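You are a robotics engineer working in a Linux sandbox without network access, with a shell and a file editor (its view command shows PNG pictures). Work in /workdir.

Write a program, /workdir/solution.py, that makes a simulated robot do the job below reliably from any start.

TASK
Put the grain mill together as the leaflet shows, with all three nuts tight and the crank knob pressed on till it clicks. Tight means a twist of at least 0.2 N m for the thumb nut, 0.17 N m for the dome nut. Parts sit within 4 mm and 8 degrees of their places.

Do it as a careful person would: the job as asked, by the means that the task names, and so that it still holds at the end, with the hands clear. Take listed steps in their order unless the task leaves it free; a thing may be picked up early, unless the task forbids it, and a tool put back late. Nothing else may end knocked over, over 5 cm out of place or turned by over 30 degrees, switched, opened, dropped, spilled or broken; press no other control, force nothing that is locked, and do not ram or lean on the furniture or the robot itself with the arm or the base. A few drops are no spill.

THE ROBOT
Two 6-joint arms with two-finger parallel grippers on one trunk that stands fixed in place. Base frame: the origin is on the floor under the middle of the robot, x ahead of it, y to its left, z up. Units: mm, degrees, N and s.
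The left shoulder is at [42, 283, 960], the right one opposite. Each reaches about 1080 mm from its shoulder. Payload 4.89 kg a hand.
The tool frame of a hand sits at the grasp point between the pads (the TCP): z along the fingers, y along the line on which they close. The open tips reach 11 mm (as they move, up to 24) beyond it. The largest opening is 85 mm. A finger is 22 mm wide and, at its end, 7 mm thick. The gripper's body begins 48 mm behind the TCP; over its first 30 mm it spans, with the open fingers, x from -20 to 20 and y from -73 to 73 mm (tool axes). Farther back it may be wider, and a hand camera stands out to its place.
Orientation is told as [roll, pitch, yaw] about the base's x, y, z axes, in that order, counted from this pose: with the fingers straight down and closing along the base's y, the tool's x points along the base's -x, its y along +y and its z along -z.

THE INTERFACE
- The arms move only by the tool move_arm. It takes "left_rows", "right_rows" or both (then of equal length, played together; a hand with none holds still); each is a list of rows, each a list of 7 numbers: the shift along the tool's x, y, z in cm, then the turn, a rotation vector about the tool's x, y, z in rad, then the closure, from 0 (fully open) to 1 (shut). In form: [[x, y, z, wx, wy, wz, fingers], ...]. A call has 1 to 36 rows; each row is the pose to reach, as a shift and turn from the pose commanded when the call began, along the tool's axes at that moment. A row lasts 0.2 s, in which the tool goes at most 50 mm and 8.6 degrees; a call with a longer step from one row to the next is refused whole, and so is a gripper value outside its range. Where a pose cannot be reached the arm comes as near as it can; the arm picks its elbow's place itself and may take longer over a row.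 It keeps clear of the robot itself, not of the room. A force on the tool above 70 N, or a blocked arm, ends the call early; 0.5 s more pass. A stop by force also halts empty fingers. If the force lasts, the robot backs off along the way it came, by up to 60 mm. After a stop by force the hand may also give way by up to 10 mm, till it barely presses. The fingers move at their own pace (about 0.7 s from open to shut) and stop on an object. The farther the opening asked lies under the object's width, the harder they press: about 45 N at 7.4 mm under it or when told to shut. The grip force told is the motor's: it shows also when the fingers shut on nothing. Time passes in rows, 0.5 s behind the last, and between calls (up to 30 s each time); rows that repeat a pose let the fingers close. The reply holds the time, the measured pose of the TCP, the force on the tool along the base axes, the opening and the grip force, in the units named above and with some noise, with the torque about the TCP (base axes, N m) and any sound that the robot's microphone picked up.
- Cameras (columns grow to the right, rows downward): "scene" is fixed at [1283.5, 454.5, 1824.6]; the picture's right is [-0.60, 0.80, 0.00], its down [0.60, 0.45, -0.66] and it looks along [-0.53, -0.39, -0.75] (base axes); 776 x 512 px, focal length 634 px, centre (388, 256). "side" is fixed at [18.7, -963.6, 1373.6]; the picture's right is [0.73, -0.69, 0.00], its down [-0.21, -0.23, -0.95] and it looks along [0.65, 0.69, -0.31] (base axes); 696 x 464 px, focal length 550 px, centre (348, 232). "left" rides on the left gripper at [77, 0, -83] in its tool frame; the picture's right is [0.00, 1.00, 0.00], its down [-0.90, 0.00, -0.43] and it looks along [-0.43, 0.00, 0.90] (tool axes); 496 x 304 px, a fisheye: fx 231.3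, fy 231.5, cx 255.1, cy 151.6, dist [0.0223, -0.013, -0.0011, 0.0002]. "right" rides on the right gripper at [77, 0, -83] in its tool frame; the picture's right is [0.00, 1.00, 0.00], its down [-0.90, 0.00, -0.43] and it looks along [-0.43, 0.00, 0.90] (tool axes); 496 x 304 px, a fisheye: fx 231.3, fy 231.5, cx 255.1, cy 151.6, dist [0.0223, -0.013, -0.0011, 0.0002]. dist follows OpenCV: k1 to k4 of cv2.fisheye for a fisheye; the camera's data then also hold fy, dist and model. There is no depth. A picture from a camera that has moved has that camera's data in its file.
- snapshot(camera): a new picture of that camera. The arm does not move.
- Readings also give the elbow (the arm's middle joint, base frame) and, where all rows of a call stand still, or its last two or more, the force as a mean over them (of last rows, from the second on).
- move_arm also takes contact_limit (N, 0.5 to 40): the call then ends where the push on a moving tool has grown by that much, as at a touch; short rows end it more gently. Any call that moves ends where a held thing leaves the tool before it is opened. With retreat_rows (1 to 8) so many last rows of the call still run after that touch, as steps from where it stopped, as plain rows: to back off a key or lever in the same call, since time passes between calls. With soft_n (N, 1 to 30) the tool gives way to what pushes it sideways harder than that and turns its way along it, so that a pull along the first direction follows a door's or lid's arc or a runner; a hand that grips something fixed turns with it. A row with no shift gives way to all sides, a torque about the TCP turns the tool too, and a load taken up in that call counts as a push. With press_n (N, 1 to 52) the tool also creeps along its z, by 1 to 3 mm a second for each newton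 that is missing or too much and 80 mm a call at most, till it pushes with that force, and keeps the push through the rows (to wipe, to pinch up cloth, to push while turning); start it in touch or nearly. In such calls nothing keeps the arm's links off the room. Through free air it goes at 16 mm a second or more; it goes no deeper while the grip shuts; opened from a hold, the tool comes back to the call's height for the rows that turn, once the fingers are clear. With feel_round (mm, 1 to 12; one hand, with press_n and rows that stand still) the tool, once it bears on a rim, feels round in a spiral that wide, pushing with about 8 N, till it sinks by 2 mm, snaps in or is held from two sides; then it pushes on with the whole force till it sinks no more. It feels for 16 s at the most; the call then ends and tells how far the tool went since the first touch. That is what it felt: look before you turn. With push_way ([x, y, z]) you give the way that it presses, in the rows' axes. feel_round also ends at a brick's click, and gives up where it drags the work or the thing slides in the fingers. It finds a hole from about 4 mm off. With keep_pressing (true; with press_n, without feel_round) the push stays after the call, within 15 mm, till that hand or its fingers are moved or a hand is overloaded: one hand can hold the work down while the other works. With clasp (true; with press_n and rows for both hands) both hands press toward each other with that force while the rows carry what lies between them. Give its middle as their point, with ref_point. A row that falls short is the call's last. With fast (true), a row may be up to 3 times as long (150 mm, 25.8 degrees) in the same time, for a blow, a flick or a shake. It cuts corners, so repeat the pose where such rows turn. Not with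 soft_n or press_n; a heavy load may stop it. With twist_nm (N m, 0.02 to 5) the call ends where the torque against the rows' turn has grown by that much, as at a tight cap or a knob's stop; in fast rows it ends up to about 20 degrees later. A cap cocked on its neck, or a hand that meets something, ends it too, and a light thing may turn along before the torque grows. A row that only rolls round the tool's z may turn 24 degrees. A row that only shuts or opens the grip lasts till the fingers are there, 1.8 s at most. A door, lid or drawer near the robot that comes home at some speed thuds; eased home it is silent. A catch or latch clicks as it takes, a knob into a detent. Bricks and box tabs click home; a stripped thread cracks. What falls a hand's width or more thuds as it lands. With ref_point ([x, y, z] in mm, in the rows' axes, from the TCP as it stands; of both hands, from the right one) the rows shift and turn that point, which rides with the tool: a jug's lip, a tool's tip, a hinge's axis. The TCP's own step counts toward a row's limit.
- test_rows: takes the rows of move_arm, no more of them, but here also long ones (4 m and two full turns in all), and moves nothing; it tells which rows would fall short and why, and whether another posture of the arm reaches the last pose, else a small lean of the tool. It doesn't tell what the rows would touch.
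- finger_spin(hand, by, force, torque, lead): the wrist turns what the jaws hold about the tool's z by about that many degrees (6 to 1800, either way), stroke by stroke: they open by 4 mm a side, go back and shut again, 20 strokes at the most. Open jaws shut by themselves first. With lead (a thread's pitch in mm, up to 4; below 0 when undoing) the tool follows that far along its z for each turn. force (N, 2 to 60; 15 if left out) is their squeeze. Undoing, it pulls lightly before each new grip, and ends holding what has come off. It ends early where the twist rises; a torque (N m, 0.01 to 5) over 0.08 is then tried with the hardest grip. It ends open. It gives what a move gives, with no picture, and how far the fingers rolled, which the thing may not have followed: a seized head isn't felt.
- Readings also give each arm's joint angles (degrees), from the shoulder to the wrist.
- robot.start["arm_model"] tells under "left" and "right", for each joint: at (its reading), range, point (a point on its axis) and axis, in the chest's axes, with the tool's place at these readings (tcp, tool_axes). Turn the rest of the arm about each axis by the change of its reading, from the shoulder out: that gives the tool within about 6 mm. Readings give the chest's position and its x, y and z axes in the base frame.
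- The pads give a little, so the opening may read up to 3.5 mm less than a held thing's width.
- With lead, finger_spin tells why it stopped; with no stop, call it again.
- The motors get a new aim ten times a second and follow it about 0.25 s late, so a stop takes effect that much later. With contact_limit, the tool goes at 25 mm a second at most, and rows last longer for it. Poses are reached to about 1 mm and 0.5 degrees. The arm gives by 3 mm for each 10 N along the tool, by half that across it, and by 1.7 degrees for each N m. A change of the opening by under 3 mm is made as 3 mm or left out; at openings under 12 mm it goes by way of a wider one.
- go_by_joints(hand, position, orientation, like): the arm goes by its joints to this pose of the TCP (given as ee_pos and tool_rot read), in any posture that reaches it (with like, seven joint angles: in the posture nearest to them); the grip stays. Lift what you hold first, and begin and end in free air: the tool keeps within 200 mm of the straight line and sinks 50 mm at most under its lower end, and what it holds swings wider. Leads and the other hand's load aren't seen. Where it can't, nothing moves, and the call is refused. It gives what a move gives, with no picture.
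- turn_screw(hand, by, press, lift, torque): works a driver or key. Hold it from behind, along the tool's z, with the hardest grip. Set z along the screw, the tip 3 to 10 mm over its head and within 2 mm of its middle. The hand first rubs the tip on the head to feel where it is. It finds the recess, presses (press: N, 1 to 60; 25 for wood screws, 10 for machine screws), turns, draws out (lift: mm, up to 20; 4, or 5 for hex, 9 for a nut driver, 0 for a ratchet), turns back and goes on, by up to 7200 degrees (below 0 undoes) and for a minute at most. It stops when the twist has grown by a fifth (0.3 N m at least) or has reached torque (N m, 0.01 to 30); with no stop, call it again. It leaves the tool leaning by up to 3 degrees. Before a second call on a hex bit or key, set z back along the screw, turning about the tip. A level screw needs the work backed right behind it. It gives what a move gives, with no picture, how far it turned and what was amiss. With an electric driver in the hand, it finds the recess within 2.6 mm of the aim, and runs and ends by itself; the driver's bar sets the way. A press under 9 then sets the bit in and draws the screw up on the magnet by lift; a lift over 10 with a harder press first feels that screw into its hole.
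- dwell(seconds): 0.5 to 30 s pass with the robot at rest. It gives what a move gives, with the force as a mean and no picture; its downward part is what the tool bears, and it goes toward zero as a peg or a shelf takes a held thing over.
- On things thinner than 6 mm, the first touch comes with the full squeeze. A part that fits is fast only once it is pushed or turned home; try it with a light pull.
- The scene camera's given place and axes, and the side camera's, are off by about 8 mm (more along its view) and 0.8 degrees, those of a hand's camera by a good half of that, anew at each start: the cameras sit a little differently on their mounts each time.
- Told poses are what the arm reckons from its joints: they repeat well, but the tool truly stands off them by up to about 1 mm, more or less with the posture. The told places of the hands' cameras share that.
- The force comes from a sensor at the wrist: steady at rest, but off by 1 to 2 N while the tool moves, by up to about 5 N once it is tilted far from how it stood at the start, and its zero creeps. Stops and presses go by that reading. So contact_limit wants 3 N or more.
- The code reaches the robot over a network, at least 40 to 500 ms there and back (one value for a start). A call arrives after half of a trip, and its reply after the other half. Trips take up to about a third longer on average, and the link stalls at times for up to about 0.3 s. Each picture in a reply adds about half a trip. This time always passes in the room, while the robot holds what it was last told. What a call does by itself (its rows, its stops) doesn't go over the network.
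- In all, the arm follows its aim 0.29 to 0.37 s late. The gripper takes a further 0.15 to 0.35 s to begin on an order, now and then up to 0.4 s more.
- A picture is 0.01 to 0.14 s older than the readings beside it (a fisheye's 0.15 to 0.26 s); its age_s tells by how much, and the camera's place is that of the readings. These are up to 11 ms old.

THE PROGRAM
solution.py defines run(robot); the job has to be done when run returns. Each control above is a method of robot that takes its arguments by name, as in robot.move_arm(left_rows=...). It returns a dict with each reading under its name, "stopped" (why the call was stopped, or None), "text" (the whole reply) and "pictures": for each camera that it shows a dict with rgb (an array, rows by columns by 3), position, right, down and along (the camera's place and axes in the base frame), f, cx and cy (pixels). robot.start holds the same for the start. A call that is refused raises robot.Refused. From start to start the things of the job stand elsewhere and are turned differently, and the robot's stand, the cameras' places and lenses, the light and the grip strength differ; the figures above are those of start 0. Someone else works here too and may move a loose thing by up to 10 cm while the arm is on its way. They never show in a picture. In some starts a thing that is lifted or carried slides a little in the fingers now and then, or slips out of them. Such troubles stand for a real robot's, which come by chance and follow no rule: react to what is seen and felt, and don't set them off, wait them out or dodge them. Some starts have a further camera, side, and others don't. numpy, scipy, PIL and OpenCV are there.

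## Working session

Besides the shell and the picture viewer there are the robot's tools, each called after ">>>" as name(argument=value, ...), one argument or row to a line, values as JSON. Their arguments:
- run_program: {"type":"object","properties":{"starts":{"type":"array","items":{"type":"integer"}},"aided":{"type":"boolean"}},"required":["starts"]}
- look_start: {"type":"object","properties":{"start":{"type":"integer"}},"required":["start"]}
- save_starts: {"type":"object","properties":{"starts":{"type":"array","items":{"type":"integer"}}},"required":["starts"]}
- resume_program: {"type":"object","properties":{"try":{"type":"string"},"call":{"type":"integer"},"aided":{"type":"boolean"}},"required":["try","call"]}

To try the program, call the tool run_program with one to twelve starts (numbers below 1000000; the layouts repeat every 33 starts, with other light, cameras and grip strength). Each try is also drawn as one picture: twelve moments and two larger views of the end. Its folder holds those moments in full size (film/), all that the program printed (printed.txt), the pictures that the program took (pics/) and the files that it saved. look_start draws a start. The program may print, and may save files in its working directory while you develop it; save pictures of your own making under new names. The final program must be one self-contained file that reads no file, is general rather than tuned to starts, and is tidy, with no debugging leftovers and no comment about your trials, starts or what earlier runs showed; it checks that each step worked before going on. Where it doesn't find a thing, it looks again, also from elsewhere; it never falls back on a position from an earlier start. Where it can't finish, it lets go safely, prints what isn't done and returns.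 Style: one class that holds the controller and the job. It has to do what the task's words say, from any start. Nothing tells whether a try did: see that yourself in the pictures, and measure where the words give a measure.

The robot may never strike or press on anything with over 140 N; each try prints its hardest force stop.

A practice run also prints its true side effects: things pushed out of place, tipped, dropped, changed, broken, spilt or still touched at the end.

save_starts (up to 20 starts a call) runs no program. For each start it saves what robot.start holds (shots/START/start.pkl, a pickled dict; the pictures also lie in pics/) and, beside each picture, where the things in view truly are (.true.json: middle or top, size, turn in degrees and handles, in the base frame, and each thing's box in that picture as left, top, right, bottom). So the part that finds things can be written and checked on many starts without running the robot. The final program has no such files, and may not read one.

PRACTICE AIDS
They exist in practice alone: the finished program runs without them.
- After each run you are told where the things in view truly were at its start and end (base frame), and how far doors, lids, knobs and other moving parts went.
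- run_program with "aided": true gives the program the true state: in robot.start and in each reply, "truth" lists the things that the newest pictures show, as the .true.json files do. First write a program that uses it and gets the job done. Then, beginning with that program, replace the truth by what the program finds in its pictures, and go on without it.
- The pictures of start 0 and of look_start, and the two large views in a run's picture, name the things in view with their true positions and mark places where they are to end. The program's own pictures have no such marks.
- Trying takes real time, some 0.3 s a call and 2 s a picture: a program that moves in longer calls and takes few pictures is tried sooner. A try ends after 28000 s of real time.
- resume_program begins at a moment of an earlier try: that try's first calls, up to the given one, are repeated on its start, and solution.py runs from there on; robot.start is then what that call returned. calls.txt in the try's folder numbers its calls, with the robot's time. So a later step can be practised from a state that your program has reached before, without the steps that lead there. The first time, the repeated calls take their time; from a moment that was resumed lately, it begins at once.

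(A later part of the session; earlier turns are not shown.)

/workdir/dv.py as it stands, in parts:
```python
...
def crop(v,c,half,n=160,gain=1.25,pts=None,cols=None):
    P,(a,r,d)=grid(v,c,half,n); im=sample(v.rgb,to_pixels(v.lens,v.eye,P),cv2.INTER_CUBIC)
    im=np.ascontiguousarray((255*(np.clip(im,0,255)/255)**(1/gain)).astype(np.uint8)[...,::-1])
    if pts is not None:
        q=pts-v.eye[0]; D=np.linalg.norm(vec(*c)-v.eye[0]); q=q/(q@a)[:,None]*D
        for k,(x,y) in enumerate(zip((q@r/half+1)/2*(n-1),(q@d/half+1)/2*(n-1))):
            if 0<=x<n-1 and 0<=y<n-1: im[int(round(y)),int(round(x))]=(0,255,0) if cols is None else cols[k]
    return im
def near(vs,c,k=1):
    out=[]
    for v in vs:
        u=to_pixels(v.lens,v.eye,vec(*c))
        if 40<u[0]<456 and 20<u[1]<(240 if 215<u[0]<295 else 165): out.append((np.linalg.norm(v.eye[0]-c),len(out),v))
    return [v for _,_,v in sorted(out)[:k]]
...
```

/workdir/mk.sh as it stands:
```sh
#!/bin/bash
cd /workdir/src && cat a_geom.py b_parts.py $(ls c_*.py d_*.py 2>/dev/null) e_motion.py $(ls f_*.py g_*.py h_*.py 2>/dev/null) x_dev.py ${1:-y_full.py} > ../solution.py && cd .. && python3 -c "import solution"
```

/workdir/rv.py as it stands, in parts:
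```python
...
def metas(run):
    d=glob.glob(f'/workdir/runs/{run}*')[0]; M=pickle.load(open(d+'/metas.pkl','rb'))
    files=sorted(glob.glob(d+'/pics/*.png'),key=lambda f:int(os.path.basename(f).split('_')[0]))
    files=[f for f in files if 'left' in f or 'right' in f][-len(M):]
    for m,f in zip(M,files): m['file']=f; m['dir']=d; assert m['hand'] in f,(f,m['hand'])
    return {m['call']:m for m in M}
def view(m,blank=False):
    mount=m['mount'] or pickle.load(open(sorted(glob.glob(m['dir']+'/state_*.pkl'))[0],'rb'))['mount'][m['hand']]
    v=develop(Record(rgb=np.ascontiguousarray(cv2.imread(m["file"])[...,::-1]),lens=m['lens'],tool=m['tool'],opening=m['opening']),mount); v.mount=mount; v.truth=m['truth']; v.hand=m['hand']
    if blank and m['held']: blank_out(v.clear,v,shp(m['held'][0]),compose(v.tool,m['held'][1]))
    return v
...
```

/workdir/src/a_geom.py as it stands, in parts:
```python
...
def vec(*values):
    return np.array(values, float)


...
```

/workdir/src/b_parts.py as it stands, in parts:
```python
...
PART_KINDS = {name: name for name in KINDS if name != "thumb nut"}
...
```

```bash
cd /workdir; export OMP_NUM_THREADS=1; cat > fl.py <<'E'
"""close views of fallen parts: fl.py name run:from:to ..."""
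from rv import *
def true_of(m,name): return [t for n,t in m['truth'].items() if PART_KINDS.get(n)==PART_KINDS[name]]
def cases(spec):
    for s in spec:
        name,run,a,b=s.split(':'); M=metas('038_start'+run); yield name,run,[m for c,m in M.items() if int(a)<c<=int(b)]
if __name__=='__main__':
    rows=[]
    for name,run,ms in cases(sys.argv[2:]):
        ts=[t for m in ms for t in true_of(m,name)]; t=max(ts,key=lambda t:t['tilt']); c=vec(*t['centre']); print(name,run,t)
        vs=near([view(m) for m in ms],c,4); ims=[crop(v,c,float(sys.argv[1]),300) for v in vs]; ims+= [np.zeros((300,300,3),np.uint8)]*(4-len(ims))
        rows.append(np.hstack(ims[:3]))
    if len(rows)%2: rows.append(rows[0]*0)
    cv2.imwrite('v_f.png',np.vstack([np.hstack(rows[k:k+2]) for k in range(0,len(rows),2)]))
E
python3 fl.py 110 spindle:227:250:356 spindle:210:320:370 spindle:218:518:572 spindle:213:60:117 spindle:204:48:105 spindle:223:105:201
```

```text
spindle 227 {'name': 'mill spindle', 'centre': [703.0, 116.0, 969.0], 'size': [11.0, 11.0, 177.0], 'yaw': 178.0, 'tilt': 90, 'foot_top_z': [961.0, 977.0]}
spindle 210 {'name': 'mill spindle', 'centre': [655.0, 95.0, 928.0], 'size': [11.0, 11.0, 177.0], 'yaw': -108.0, 'tilt': 90, 'foot_top_z': [922.0, 934.0]}
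spindle 218 {'name': 'mill spindle', 'centre': [674.0, 236.0, 969.0], 'size': [11.0, 11.0, 177.0], 'yaw': 61.0, 'tilt': 90, 'foot_top_z': [963.0, 975.0]}
spindle 213 {'name': 'mill spindle', 'centre': [692.0, 239.0, 978.0], 'size': [11.0, 11.0, 177.0], 'yaw': -91.0, 'tilt': 90, 'foot_top_z': [972.0, 984.0]}
spindle 204 {'name': 'mill spindle', 'centre': [782.0, 61.0, 969.0], 'size': [11.0, 11.0, 177.0], 'yaw': -20.0, 'tilt': 91, 'foot_top_z': [962.0, 976.0]}
spindle 223 {'name': 'mill spindle', 'centre': [683.0, 286.0, 928.0], 'size': [11.0, 11.0, 177.0], 'yaw': -134.0, 'tilt': 90, 'foot_top_z': [922.0, 934.0]}
```

View /workdir/v_f.png

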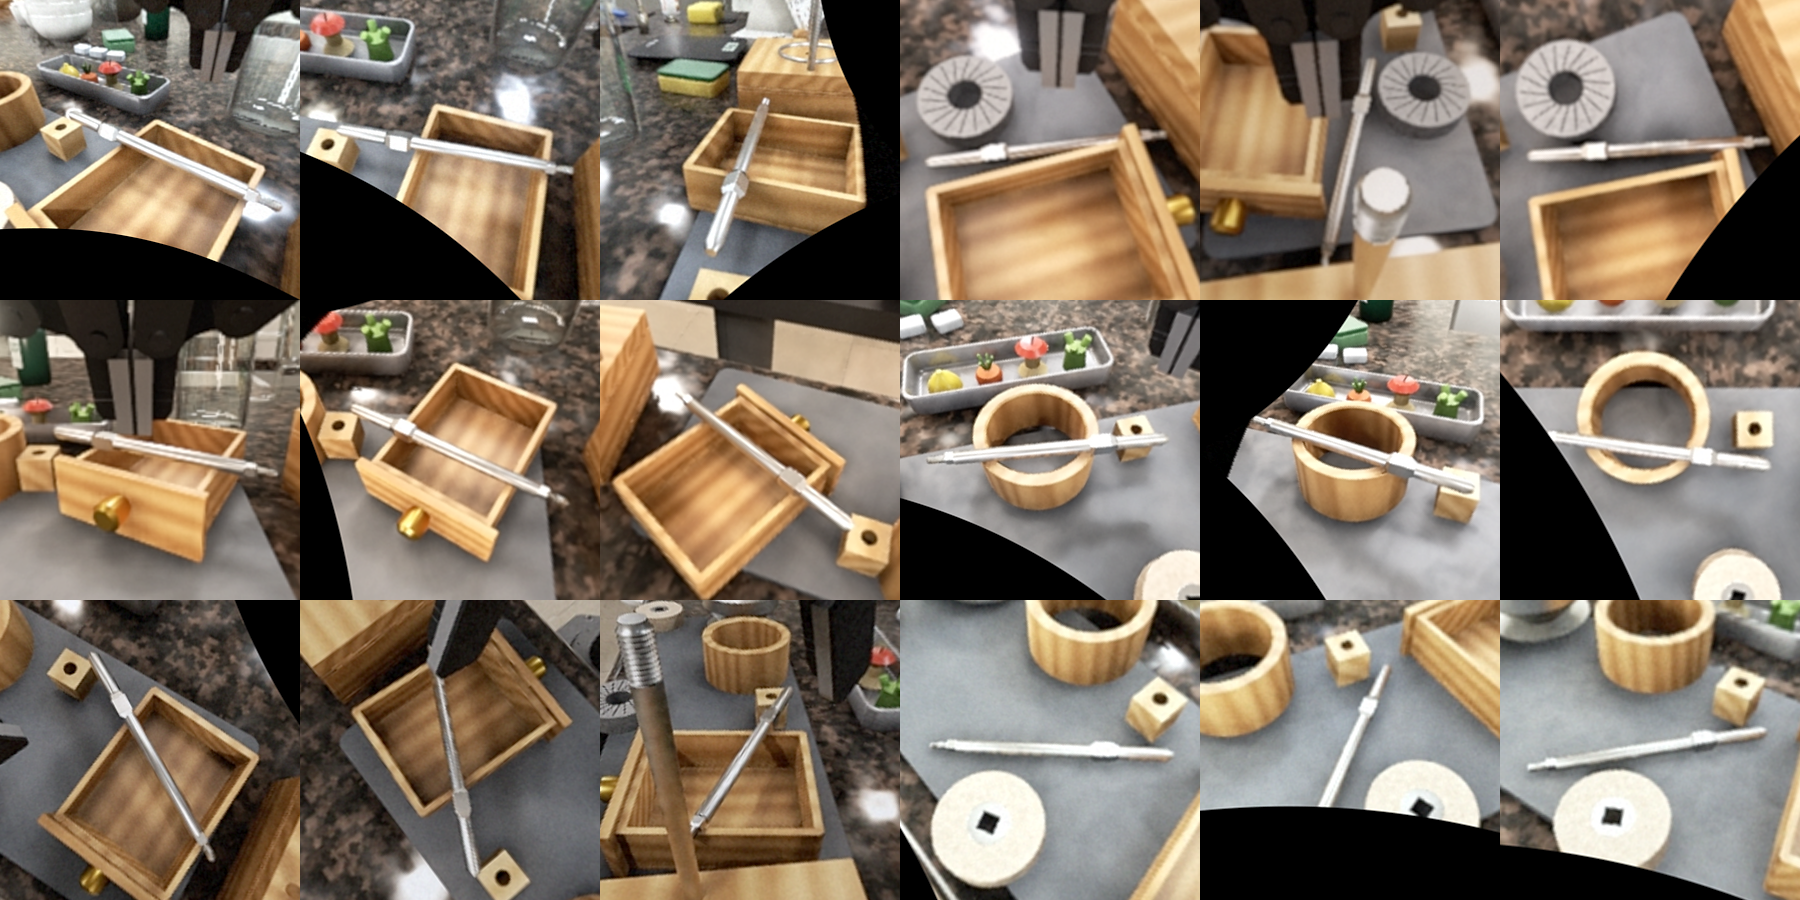

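```bash
cd /workdir; ./mk.sh; wc -l src/*.py solution.py; cat src/b_parts.py
```

```text
   237 src/a_geom.py
   159 src/b_parts.py
   145 src/c_see.py
   203 src/c_shape.py
    84 src/d_fit.py
   293 src/d_search.py
   321 src/e_motion.py
   339 src/f_look.py
   298 src/g_handle.py
   353 src/h_job.py
   105 src/x_dev.py
    24 src/y_data.py
    41 src/y_drop.py
    10 src/y_exp.py
     4 src/y_full.py
    20 src/y_servo.py
  2541 solution.py
  5177 total


# ---------------------------------------------------------------- the parts
# A part's frame has its origin under its middle, z up as it sits in the mill.

def side_grips(width, floors, leans, rim=-9, walls=(0,), shift=0.0, along=(0,), yaws=(0,), cost=0):
    """Grips across a part, or on its wall, with the pads' lowest corner at one of the floors.

    What stands round the seat reaches up to rim, so from a lower grip the part has to drop home.
    A shift toward the hand keeps the pads off the ground where the part lies on its side."""
    grips = []
    for (rank, floor), lean, wall, x, yaw in product(enumerate(floors), leans, walls, along, yaws):
        matrix = rot_z(yaw) @ rot_y(lean) @ DOWN
        focus = rot_z(yaw) @ vec(shift * np.sign(lean), wall, floor + 11 * (abs(matrix[2, 0]) + abs(matrix[2, 2])))
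        grips.append(Record(pose=(focus + rot_z(yaws[0])[:, 0] * x - matrix[:, 2] * (tip_reach(width) - 11), matrix), width=width,
                            drop=max(rim + 1.5 - floor, 0), cost=cost + abs(lean) / 15 + 2 * rank + shift / 2))
    return grips


def lying_grips(width, length):
    """More grips on a round part that lies on its side: on its two ends, or across it from its foot."""
    matrices = [np.column_stack([(0, side, 0), (0, 0, side), (1, 0, 0)]) for side in (1.0, -1.0)]
    ends = [Record(pose=(vec(width / 4 - tip_reach(length), 0, length / 2), matrix), width=length, drop=0, cost=3)
            for matrix in matrices]
    return ends + side_grips(width, [max(length - 27, length / 2 - 15)], (110, 125, -110, -125), shift=width / 5, cost=-5)


def round_kind(radius, height, width, grips, hollow=0, play=14, reversible=False, spare_grips=()):
    size = min(radius / 2, 6)
    rings = [circle(radius - size, z, int(radius / size * 3)) for z in (size, height - size)]
    balls = np.column_stack([np.vstack(rings), np.full(2 * len(rings[0]), size * 1.2)])
    spins = np.arange(0.0, 360, 15)
    return Record(width=width, play=play, grips=grips, spins=spins, fits=spins, balls=balls, height=height,
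                  spare_grips=[*lying_grips(width, height), *spare_grips] if radius < 20 else [],
                  solids=[box((0, 0, 0), (0, 0, height), radius, hollow)], round=True, reversible=reversible)


def box(low, high, radius=0, hollow=0):
    low, high = vec(*low), vec(*high)
    return Record(centre=(low + high) / 2, half=(high - low) / 2, radius=radius, hollow=hollow)


def boxy_kind(solids, width, grips, spins, play=14, fits=None, spare_grips=()):
    balls = []
    for solid in solids:
        axes = [np.linspace(-half, half, int(half / 10) + 2) if half else [0] for half in solid.half]
        points = np.stack(np.meshgrid(*axes), -1).reshape(-1, 3)
        balls += [(*(solid.centre + point), solid.radius + 1) for point in points]
    return Record(width=width, play=play, grips=grips, spins=vec(*spins), fits=vec(*fits or spins), balls=np.array(balls),
                  spare_grips=spare_grips, solids=solids, round=False, reversible=False,
                  height=max(solid.centre[2] + solid.half[2] for solid in solids))


def part_blocks(kind, pose):
    blocks = []
    for solid in kind.solids:
        centre, axis = carried(pose, solid.centre[None])[0], pose[1][:, 2]
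        top = centre[2] + abs(pose[1][2]) @ solid.half + solid.radius * np.linalg.norm(axis[:2])
        along = pose[1][:, 0] if solid.half[0] else axis
        yaw = np.degrees(np.arctan2(along[1], along[0]))
        half = abs(rot_z(-yaw) @ pose[1])[:2] @ solid.half
        if solid.radius and abs(axis[2]) < 0.5:
            blocks.append(block(centre, top, half + vec(abs(axis[2]), 1) * solid.radius, yaw))
        else:
            blocks.append(block(centre, top, half, yaw, solid.radius, solid.hollow))
    return blocks


POST = 62.0
POST_GRIP = 172.0
PIN = 90.0
SQUARE = (0, 90, 180, 270)
LEANS = (0, -15, 15, -25, 30, 45, 60)
STEEP = (45, -45, 60, 35, 75, 90)
KINDS = {
    "body": boxy_kind([box((-72, -72, 0), (72, 72, 75), 3)] + [box((x, 0, 75), (x, 0, 197), 4) for x in (-POST, POST)],
                      8, [], [0]),
    "bed stone": round_kind(35, 20, 70, side_grips(70, [4, 9], LEANS), play=15),
    "spring": round_kind(12, 20, 23, side_grips(23, [10], LEANS, 20) + side_grips(23, [6], STEEP, 20, shift=5.5),
                         reversible=True),
    "runner stone": round_kind(35, 22, 70, side_grips(70, [4, 9], LEANS), play=15),
    "spindle": boxy_kind([box((0, 0, -15), (0, 0, 177), 5.5)], 10, side_grips(10, [128], (0, -30, 30, -45, 45, 60)),
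                         SQUARE, play=24),
    "feed cone": round_kind(15, 22, 30, side_grips(30, [2], (-20, -25, -30, 30, 45, 60)) + side_grips(30, [1], STEEP, shift=3)),
    "casing": round_kind(50, 50, 10, side_grips(10, [41], (-45, -30, 30, 45, 60), 42, (-45, 45)), 40, play=14),
    "hopper": round_kind(54, 57, 5, side_grips(5, [44.5], (-45, -30, -20, 20, 30, 45), walls=(-53, 53)), 50, play=12),
    "bridge": boxy_kind([box((-62, 0, 0), (62, 0, 10), 13)], 26,
                        side_grips(26, [1.5], (0, -15, 15), along=(-31, 31), yaws=(0, 180))
                        + side_grips(26, [-2, 1], (-45, -30, 30, 45), along=(-15, 0, 15), yaws=(0, 180)), (0, 180)),
    "thumb nut": round_kind(13, 15, 25.5, side_grips(25.5, [3, 0], LEANS) + side_grips(25.5, [0], STEEP, shift=4.5)),
    "bushing": round_kind(12, 19, 23, side_grips(23, [9], LEANS, 9) + side_grips(23, [4.5], STEEP, 9, shift=5.5)),
    "collar": round_kind(10, 20, 19.5, side_grips(19.5, [4, 9], LEANS) + side_grips(19.5, [2], STEEP, shift=7),
                         reversible=True),
    "crank": boxy_kind([box((0, 0, 0), (PIN, 0, 8), 11), box((PIN, 0, 8), (PIN, 0, 30), 4)], 22,
                       side_grips(22, [-1.5, 1], (0, -15, 15, -30, 30, -45, 45), along=(30, 45), yaws=(0, 180))
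                       + side_grips(22, [0], (0, -30, 30), along=(23, 62), yaws=(0, 180), cost=4), (0,), fits=SQUARE,
                       spare_grips=side_grips(8, [11], (0, -25, 25), along=(PIN,), yaws=SQUARE)),
    "dome nut": round_kind(12, 21, 23.5, side_grips(23.5, [3, 0], LEANS) + side_grips(23.5, [-1], STEEP, shift=5.5)),
    "knob": round_kind(15, 47, 30, side_grips(30, [23], LEANS) + side_grips(30, [20], STEEP, shift=3),
                       spare_grips=side_grips(21, [-2], (90, -90), shift=7, cost=-3)),
    "tray": boxy_kind([box((-48, -46.5, 0), (48, 76.5, 40)), box((-56, -56.5, 0), (56, -46.5, 46)),
                       box((0, -69, 0), (0, -60, 31), 8)], 5,
                      side_grips(5, [11], (0, -15, 15, -30, 30), walls=(-45.6, 45.6), along=(-12,), yaws=(90, -90)),
                      (0,), play=20),
}
PART_KINDS = {name: name for name in KINDS if name != "thumb nut"}
PART_KINDS.update({"first thumb nut": "thumb nut", "second thumb nut": "thumb nut"})

# What else stands there: its place from the small board's middle, and the room that it takes up.
FIXTURES = {
    "small board": Record(place=vec(0, 0, 0), solids=[
        box((-88, -103, 0), (88, 103, 8), 12), box((-25, -38, 0), (-25, -38, 20), 4),
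        box((-43, 27, 0), (-39, 102, 18), 3), box((32, 27, 0), (36, 102, 18), 3)]),
    "long board": Record(place=vec(10, 570, 0), solids=[
        box((-88, -218, 0), (88, 218, 8), 12), box((45, -70, 0), (75, -40, 38))]),
    "scale": Record(place=vec(140, 5, 0), solids=[
        box((13, -69, 0), (200, 69, 21), 15), box((24, -53, 0), (24, -53, 30), 12),
        box((6, 415, 0), (260, 900, 48)), box((35, 260, 0), (260, 900, 150))]),
    "sponge": Record(place=vec(180, 185, 0), solids=[box((-48, -33, 0), (48, 33, 34))]),
    "leaflet": Record(place=vec(12, -121, 0), solids=[
        box((back - 4, -432, 0), (200, 5, 1.54 * back + 16)) for back in range(0, 170, 10)]),
}


def step(name, on, seat, gates, mouth=None, around=40, keyed=False, rise=None, slop=(3.2, 3.2, 3.2)):
    """A step of the leaflet: the part goes to a seat on another, through narrow places at these heights over it.

    It comes in from rise over the seat, which is measured by what shows around its mouth.
    A keyed part has a square at its last narrow place. Slop tells how far from its seat the part may be seen."""
    return Record(name=name, on=on, seat=placed(*seat), gates=vec(*gates), around=around, keyed=keyed, slop=slop,
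                  mouth=vec(*mouth or (0, 0, KINDS[on].height)), rise=rise or max(gates) + 8)


ON_THREAD = (3.2, 3.2, 6.4)
STEPS = {each.name: each for each in [
    step("bed stone", "body", (0, 0, 75), (8,), (0, 0, 75), 110),
    step("spring", "bed stone", (0, 0, 0), (20,)),
    step("runner stone", "body", (0, 0, 95), (8,), (0, 0, 75), 110),
    step("spindle", "runner stone", (0, 0, -37), (59, 18), keyed=True, rise=100),
    step("feed cone", "spindle", (0, 0, 59), (118, 104, 96)),
    step("casing", "body", (0, 0, 75), (42,), (0, 0, 75), 110, rise=170),
    step("hopper", "casing", (0, 0, 43), (18, 7), around=55, rise=127),
    step("bridge", "body", (0, 0, 175), (60, 22, 6), around=75),
    step("first thumb nut", "body", (POST, 0, 192.5), (4.5,), (POST, 0, 197), slop=ON_THREAD),
    step("second thumb nut", "body", (-POST, 0, 192.5), (4.5,), (-POST, 0, 197), slop=ON_THREAD),
    step("bushing", "spindle", (0, 0, 118), (59, 45, 37, 9)),
    step("collar", "spindle", (0, 0, 137), (40, 26, 18)),
    step("crank", "spindle", (0, 0, 157), (20, 6), keyed=True),
    step("dome nut", "spindle", (0, 0, 171.3), (5.7,), slop=ON_THREAD),
    step("knob", "crank", (PIN, 0, 10), (20,), (PIN, 0, 30), slop=(9, 9, 4.5)),
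    step("tray", "body", (0, -84, 11.4), (0,), (0, -75, 40), 90),
]}

# A nut's pitch, its height when down, the twist that it needs and the one that it gets, a shift that its thread
# does not give way to, and the opening and height at which fingertips bear on its top.
THUMB_THREAD = Record(pitch=1.25, home=185, tight=0.2, twist=0.25, shake=2.5, opening=11, bearing=15)
THREADS = {"first thumb nut": THUMB_THREAD, "second thumb nut": THUMB_THREAD,
           "dome nut": Record(pitch=1.0, home=223, tight=0.17, twist=0.22, shake=4, opening=0, bearing=21)}
TRAY_HOME = -27.0
```

```bash
cd /workdir; cat src/d_search.py
```

```text
# ---------------------------------------------------------------- searching

PAINTS = {
    "wood": [(240, 213, 168), (217, 182, 126), (190, 143, 90), (140, 95, 55)],
    "grey stone": [(186, 180, 175), (150, 145, 140)],
    "pale stone": [(236, 223, 205), (220, 202, 178)],
    "steel": [(232, 230, 227), (185, 181, 176), (145, 140, 133)],
    "red": [(208, 143, 133), (191, 103, 97), (172, 62, 56), (120, 38, 33)],
    "brass": [(253, 253, 210), (248, 235, 115), (247, 239, 188), (222, 199, 110), (185, 148, 62), (138, 100, 35), (100, 70, 20)],
    "copper": [(241, 216, 175), (221, 175, 119), (193, 129, 80), (150, 85, 48), (98, 46, 19)],
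    "black": [(85, 83, 85), (60, 59, 60), (40, 39, 39), (20, 19, 19)],
    "white": [(238, 238, 236), (215, 212, 207), (180, 177, 172)],
    "green": [(110, 150, 105), (84, 131, 87), (55, 95, 55)],
    "felt": [(135, 135, 138), (105, 105, 108), (80, 80, 82)],
    "granite": [(120, 100, 85), (88, 74, 63), (55, 47, 42), (40, 31, 25)],
}


def paint_tables():
    """For each paint, how surely each of 32 x 32 x 32 colours is that paint rather than the ground."""
    def tone(rgb):
        red, green, blue = np.moveaxis(np.log(np.asarray(rgb) + 8.0), -1, 0)
        return np.stack([(red + green + blue) / 0.66, (red - green) / 0.065, (green - blue) / 0.09], -1)

    cube = tone(np.moveaxis(np.mgrid[4:256:8, 4:256:8, 4:256:8], 0, -1).reshape(-1, 1, 3))
    likely = {paint: ((1 + ((cube - tone(colours)) ** 2).sum(-1) / 6) ** -4).max(1) for paint, colours in PAINTS.items()}
    return {paint: (own / (own + 0.04 + likely["granite"] + likely["felt"] * (paint != "felt"))).astype(np.float32)
            for paint, own in likely.items()}


PAINT_TABLES = paint_tables()


def develop(view, mount, balls=None):
    """Adds the camera's true place and the maps that searching and fitting need to a view."""
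    view.eye = compose(view.tool, mount)
    view.clear = clear_of(view, mount, gripper_balls(view.opening) if balls is None else balls)
    view.vacant, view.maps = view.clear.copy(), {}
    rgb = view.rgb.astype(np.float32)
    view.shade = np.sqrt(rgb + 10)
    view.colours = ((blur(rgb, 0.6) // 8) @ [1024, 32, 1]).astype(np.int16)
    dy, dx = np.gradient(blur(view.shade, 0.6), axis=(0, 1))
    energy = (dx * dx + dy * dy).sum(-1) + 0.5 ** 2
    view.grain = np.dstack([(dy * dy - dx * dx).sum(-1), -2 * (dx * dy).sum(-1)]) / energy[..., None]
    return view


def paint_map(view, paint):
    if paint not in view.maps:
        view.maps[paint] = PAINT_TABLES[paint][view.colours] * view.vacant
    return view.maps[paint]


def soft_grain(view, sigma):
    if sigma not in view.maps:
        view.maps[sigma] = blur(view.grain * view.vacant[..., None], sigma) * max(sigma / 1.2, 1)
    return view.maps[sigma]


def lit_skin(shape, matrices, eyes):
    """Which skin points face upward and show, for each turn and eye (in the shape's frame)."""
    points = np.broadcast_to(shape.skin[:, 0] + 0.3 * shape.skin[:, 1], (len(eyes), len(shape.skin), 3))
    return (matrices[:, 2] @ shape.skin[:, 1].T > 0.4) & ~hidden(shape, points, eyes)


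def paint_score(shape, pose, sights):
    """How well the shape's upper faces have their paints in the views."""
    total = count = 0
    for view, eye in sights:
        lit = lit_skin(shape, pose[1][None], seen_from(pose, eye[0])[None])[0]
        for paint in set(shape.paints[lit]):
            pixels = to_pixels(view.lens, eye, carried(pose, shape.skin[lit & (shape.paints == paint), 0]))[None]
            clear = sample(view.clear, pixels, cv2.INTER_NEAREST) > 0
            total += PAINT_TABLES[paint][sample(view.colours, pixels, cv2.INTER_NEAREST)[clear]].sum()
            count += clear.sum()
    return total / (count + 1)


def match_score(shape, pose, sights):
    return edge_score(shape, pose, sights) * (0.3 + 0.7 * paint_score(shape, pose, sights))


def best_sights(views, spot, size, blocks, count=4):
    """The nearest views in which the spot's surroundings show."""
    ring = spot + np.vstack([circle(size / 2, 0, 8), [0, 0, 0]])
    rated = []
    for view in views:
        shown = sample(view.clear, to_pixels(view.lens, view.eye, ring)[None], cv2.INTER_NEAREST).mean()
        distance = np.linalg.norm(view.eye[0] - spot)
        line = spot + np.outer(np.arange(size / 2 + 15, distance, 5), unit(view.eye[0] - spot))
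        covered = len(line) and (gaps(blocks, line, 0) < 0).sum() > 2
        if shown > 0.4 and not covered and view.eye[0][2] - spot[2] > 0.45 * distance:
            rated.append((distance / shown, len(rated), view))
    return [(view, view.eye) for _, _, view in sorted(rated)[:count]]


def blank_out(mask, view, shape, pose):
    """Clears what a thing covers from a mask of the view."""
    for piece in shape.pieces:
        pixels = to_pixels(view.lens, view.eye, carried(pose, piece.rim))
        pixels = pixels[np.linalg.norm(pixels - view.lens.centre, axis=1) < 400].astype(np.int32)
        if len(pixels) > 2:
            hull = cv2.convexHull(pixels)
            cv2.fillConvexPoly(mask, hull, 0)
            cv2.polylines(mask, [hull], True, 0, 4)


def account_for(views, shape, pose):
    """Takes a thing that has been found out of what is left to search in the views."""
    for view in views:
        view.maps = {}
        blank_out(view.vacant, view, shape, pose)


def floors_near(look, spot, scene, reach):
    """What a thing may stand on round a spot: its usual floors, then the tops of the mill."""
    aside = block_offsets(scene.ground, spot)[0]
    return [look.floors] + [[top] for top in sorted(set(scene.ground[aside < reach / 2, -1].round())) if top > COUNTER + 60]


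def scan(shape, spot, matrices, floors, sights, reach):
    """The best place round the spot for each turn of the shape as it rests on one of the floors, best first."""
    if len(matrices) > 32:
        hits = [hit for some in np.array_split(matrices, 2) for hit in scan(shape, spot, some, floors, sights, reach)]
        return sorted(hits, key=lambda hit: -hit[0])
    step = np.clip(shape.size / 20, 2, 6)
    offsets = step * np.arange(-(reach // step), reach // step + 1)
    shifts = np.stack(np.meshgrid(offsets, offsets, vec(*floors) - floors[0]), -1).reshape(-1, 3).astype(np.float32)
    origins = spot - matrices @ shape.centre
    origins[:, 2] = floors[0] - (matrices[:, 2] @ shape.cloud.T).min(1)
    edges, paints = np.zeros((2, len(matrices), len(shifts)))

    def spread_out(view, eye, points, chosen):
        turns, picks = np.nonzero(chosen & (np.cumsum(chosen, 1) % (chosen.sum(1, keepdims=True) // 50 + 1) == 0))
        places = origins[turns] + apply(matrices[turns], points[turns, picks])
        pixels = to_pixels(view.lens, eye, places)
        slopes = np.stack([to_pixels(view.lens, eye, places + axis) - pixels for axis in np.eye(3)], 1)
        share = turns == np.arange(len(matrices))[:, None]
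        table = pixels[:, None].astype(np.float32) + shifts @ slopes.astype(np.float32)
        return turns, picks, slopes, table, (share / (share.sum(1, keepdims=True) + 3)).astype(np.float32)

    for view, eye in sights:
        eyes = apply(np.swapaxes(matrices, 1, 2), eye[0] - origins)
        points, directions, shown = outline(shape, eyes)
        turns, picks, slopes, table, share = spread_out(view, eye, points, shown)
        du, dv = unit(np.einsum("ni,nij->nj", apply(matrices[turns], directions[turns, picks]), slopes)).T
        sigma = 0.45 * step * view.lens.focal[0] / np.linalg.norm(eye[0] - spot)
        grain = sample(soft_grain(view, round(2 * sigma + 0.5) / 2), table)
        edges += (share * (du * du - dv * dv)) @ grain[..., 0] + (share * 2 * du * dv) @ grain[..., 1]
        points = np.broadcast_to(shape.skin[:, 0], (len(eyes), len(shape.skin), 3))
        turns, picks, slopes, table, share = spread_out(view, eye, points, lit_skin(shape, matrices, eyes))
        for paint in set(shape.paints[picks]):
            own = shape.paints[picks] == paint
            paints += share[:, own] @ sample(paint_map(view, paint), table[own], cv2.INTER_NEAREST)
    scores = edges / len(sights) * (0.3 + 0.7 * paints / len(sights))
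    return [(scores[k].max(), (origins[k] + shifts[scores[k].argmax()], matrices[k])) for k in np.argsort(-scores.max(1))]


def leanings(*sets):
    """Turns of a round part: for each tilt, so many directions."""
    return turn(np.vstack([circle(tilt, 0, count) for tilt, count in sets]))


def sweep(look, zone, views, scene, count):
    """The likeliest places of a thing in a zone (low and high corner), from a rough scan of its tiles."""
    reach = np.clip(look.shape.size, 26, 45)
    axes = [spaced(vec(low), vec(high), 1.9 * reach)[:, 0] for low, high in zip(*zone)]
    hits, spots = [], []
    for x, y in np.stack(np.meshgrid(*axes), -1).reshape(-1, 2):
        floors = [np.mean(floors) for floors in floors_near(look, vec(x, y, 0), scene, reach)]
        spot = vec(x, y, max(floors) + look.shape.centre[2])
        sights = best_sights(views, spot, 1.5 * reach, scene.screens, 3)
        if sights:
            hits += scan(look.shape, spot, look.few_turns, floors, sights, reach)[:3]
    for _, pose in sorted(hits, key=lambda hit: -hit[0]):
        spot = pose[0] + pose[1] @ look.shape.centre
        if all(np.linalg.norm((spot - other)[:2]) > look.reach for other in spots):
            spots.append(spot)
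    return spots[:count]


def refit(look, pose, sights, scene, spread=2.0, upright=None):
    """Fits a thing that rests on the ground and scores it; it stands upright more likely, and never tilts just a little."""
    shape = look.shape
    upright = slant(pose[1]) < 1 if upright is None else upright
    if upright or not look.tips:
        matrix = rot_z(yaw_of(pose[1]))
        upright, pose = True, (pose[0] + (pose[1] - matrix) @ shape.centre, matrix)
    pose = fit(shape, pose, sights, LEVEL if upright else LOOSE, ground=scene.ground if look.rests else None,
               spreads=(spread, 2.5, 2, 1.5, 1, 1))
    afloat = hover_height(shape, pose, scene.ground) if look.rests else 0
    likely = 1 if upright else 0.92 if slant(pose[1]) > 300 / shape.size else 0.75
    score = match_score(shape, pose, sights) * likely * (0.5 + 0.5 / (1 + (afloat / 4) ** 2))
    return Record(score=score, pose=pose, centre=pose[0] + pose[1] @ shape.centre, sights=sights)


def search(look, spots, views, scene, reach=None, depth=4):
    """Fits of a thing round the spots, best first; depth tells how many of its turns are fitted at each."""
    shape, rough = look.shape, []
    for spot in spots:
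        sights = best_sights(views, spot, min(shape.size, 120), scene.screens, look.sights)
        if sights:
            floors = np.concatenate(floors_near(look, spot, scene, look.reach))
            found = scan(shape, spot, look.turns, floors, sights[:look.sights - 1], reach or look.reach)
            upright = [hit for hit in found[depth:] if slant(hit[1][1]) < 1][:1]
            rough += [(score * (1 - 0.1 * rank), pose, sights) for rank, (score, pose) in enumerate(upright + found[:depth])]
    fits = [refit(look, pose, sights, scene, np.clip(shape.size / 35, 2, 5))
            for _, pose, sights in sorted(rough, key=lambda entry: -entry[0])[:depth + 11]]
    fits.sort(key=lambda found: -found.score)
    fits += [refit(look, found.pose, found.sights, scene, 2.5, upright) for found in fits[:3] for upright in (False, True)
             if not upright or 1 < slant(found.pose[1]) < 25]
    return sorted(fits, key=lambda found: -found.score)


def in_doubt(fits, reversible):
    """Whether a fit that lies quite another way is nearly as good as the best."""
    cosines = [found.pose[1][:, 2] @ fits[0].pose[1][:, 2] for found in fits if found.score > 0.85 * fits[0].score]
    return min(np.abs(cosines) if reversible else cosines) < 0.93


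def assign(candidates):
    """Gives each named thing one of its fits, no two at one place, so that the scores add up best."""
    places = []
    for found in sorted((found for fits in candidates.values() for found in fits), key=lambda found: -found.score):
        near = [k for k, place in enumerate(places) if np.linalg.norm((place - found.centre)[:2]) < 16]
        found.place = near[0] if near else len(places)
        places += [] if near else [found.centre]
    names = list(candidates)
    best = {(name, found.place): found for name in names for found in candidates[name][::-1]}
    scores = np.array([[best[name, k].score if (name, k) in best else 0 for k in range(len(places) + 1)] for name in names])
    gains = np.maximum(scores - 0.15, scores / 20) ** 1.5
    return {names[i]: best[names[i], k] for i, k in zip(*linear_sum_assignment(-gains)) if gains[i, k] > 0}


def new_look(name, turns, few_turns, floors=(COUNTER, MAT), reach=None, rests=True, least=0.25):
    """How to search for a thing: the turns to try closely and roughly, what it may stand on, and the least score."""
    shape = SHAPES[name]
    return Record(shape=shape, least=LEAST_SCORES.get(name, least), turns=turns, few_turns=few_turns, floors=floors,
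                  rests=rests, tips=slant(turns).max() > 1, reach=reach or max(shape.size / 5, 8),
                  sights=6 if shape.size > 200 else 4)


def yaws(step, end=360, start=0):
    return rot_z(np.arange(start, end, step))


LEAST_SCORES = {"spring": 0.17, "thumb nut": 0.19, "spindle": 0.15, "dome nut": 0.21}
SNUG = (0.1, 0.1, 0.12, 0.4, 0.4, 0.4)
FIRM = (0.5, 0.5, 0.03, 0.05, 0.05, 0.05)
LEVEL = (10, 10, 0.5, 0.3, 0.3, 10)
LOOSE = (8, 8, 1, 20, 20, 30)
TUMBLED = leanings((0, 1), (15, 6), (28, 10), (45, 12), (68, 12), (90, 24), (112, 12), (180, 1))
FEW_TUMBLED = leanings((0, 1), (30, 5), (90, 8))
TIPPED = leanings((0, 1), (12, 8), (24, 12))
FEW_TIPPED = leanings((0, 1), (15, 4))
LOOKS = {
    "body": new_look("body", yaws(6), yaws(10, 90), [COUNTER]),
    "tray": new_look("tray", np.vstack([yaws(6), yaws(12) @ rot_y(2)]), yaws(10, 180)),
    "bridge": new_look("bridge", np.vstack([yaws(6, 180), yaws(12) @ rot_y(5)]), yaws(10, 180), (COUNTER, MAT, MAT + 10)),
    "crank": new_look("crank", np.vstack([yaws(8) @ tip for tip in turn([(0, 0, 0), (0, 9, 0), (0, -9, 0), (23, 0, 0), (-23, 0, 0)])]),
                      yaws(12, 180), (COUNTER, MAT, MAT + 10)),
    "spindle": new_look("spindle", yaws(360), yaws(360), [MAT], 20, rests=False),
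    "knob": new_look("knob", TUMBLED, leanings((0, 1), (85, 12))),
    **{name: new_look(name, TIPPED, FEW_TIPPED) for name in ("bed stone", "runner stone", "casing", "hopper")},
    **{name: new_look(name, TUMBLED, FEW_TUMBLED)
       for name in ("spring", "feed cone", "thumb nut", "bushing", "collar", "dome nut")},
    **{name: new_look(name, yaws(3, 19, -18), yaws(5, 11, -10), [COUNTER], 40, rests=False) for name in FIXTURES},
}
FALLEN_LOOKS = {name: new_look(name, np.vstack([TIPPED, leanings((40, 16), (tilt, 24))]),
                               np.vstack([FEW_TIPPED, leanings((tilt, 8))]), least=0.17)
                for name, tilt in (("bed stone", 90), ("runner stone", 90), ("casing", 90), ("hopper", 56))}
LOOKALIKES = [{"spring", "collar"}, {"spring", "dome nut"}, {"collar", "dome nut"}, {"bed stone", "runner stone"},
              {"thumb nut", "bushing"}]
BIG_PARTS = ("tray", "hopper", "casing", "runner stone", "bed stone")
LONG_PARTS = ("bridge", "crank", "knob")
SMALL_PARTS = ("spring", "feed cone", "first thumb nut", "second thumb nut", "bushing", "collar", "dome nut")


def sights_of(views):
    return [(view, view.eye) for view in views]


def front_signs(view, pose):
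    """Whether the face at the body's front has lettering along its top, and is dark below; None if it does not show."""
    x, z = np.meshgrid(np.arange(-36.0, 37), np.arange(38.0, 69))
    pixels = to_pixels(view.lens, view.eye, carried(pose, np.stack([x, np.full_like(x, -75), z], -1)))
    if sample(view.clear, pixels, cv2.INTER_NEAREST).mean() < 0.95:
        return None
    grey = sample(view.rgb.mean(2, np.float32), pixels)
    band = np.log(grey[-8:].mean(0) + 5)
    return np.std(band - cv2.blur(band[None], (11, 1))[0]) > 0.03, grey[:13].mean() < 0.73 * grey[-11:].mean()
```

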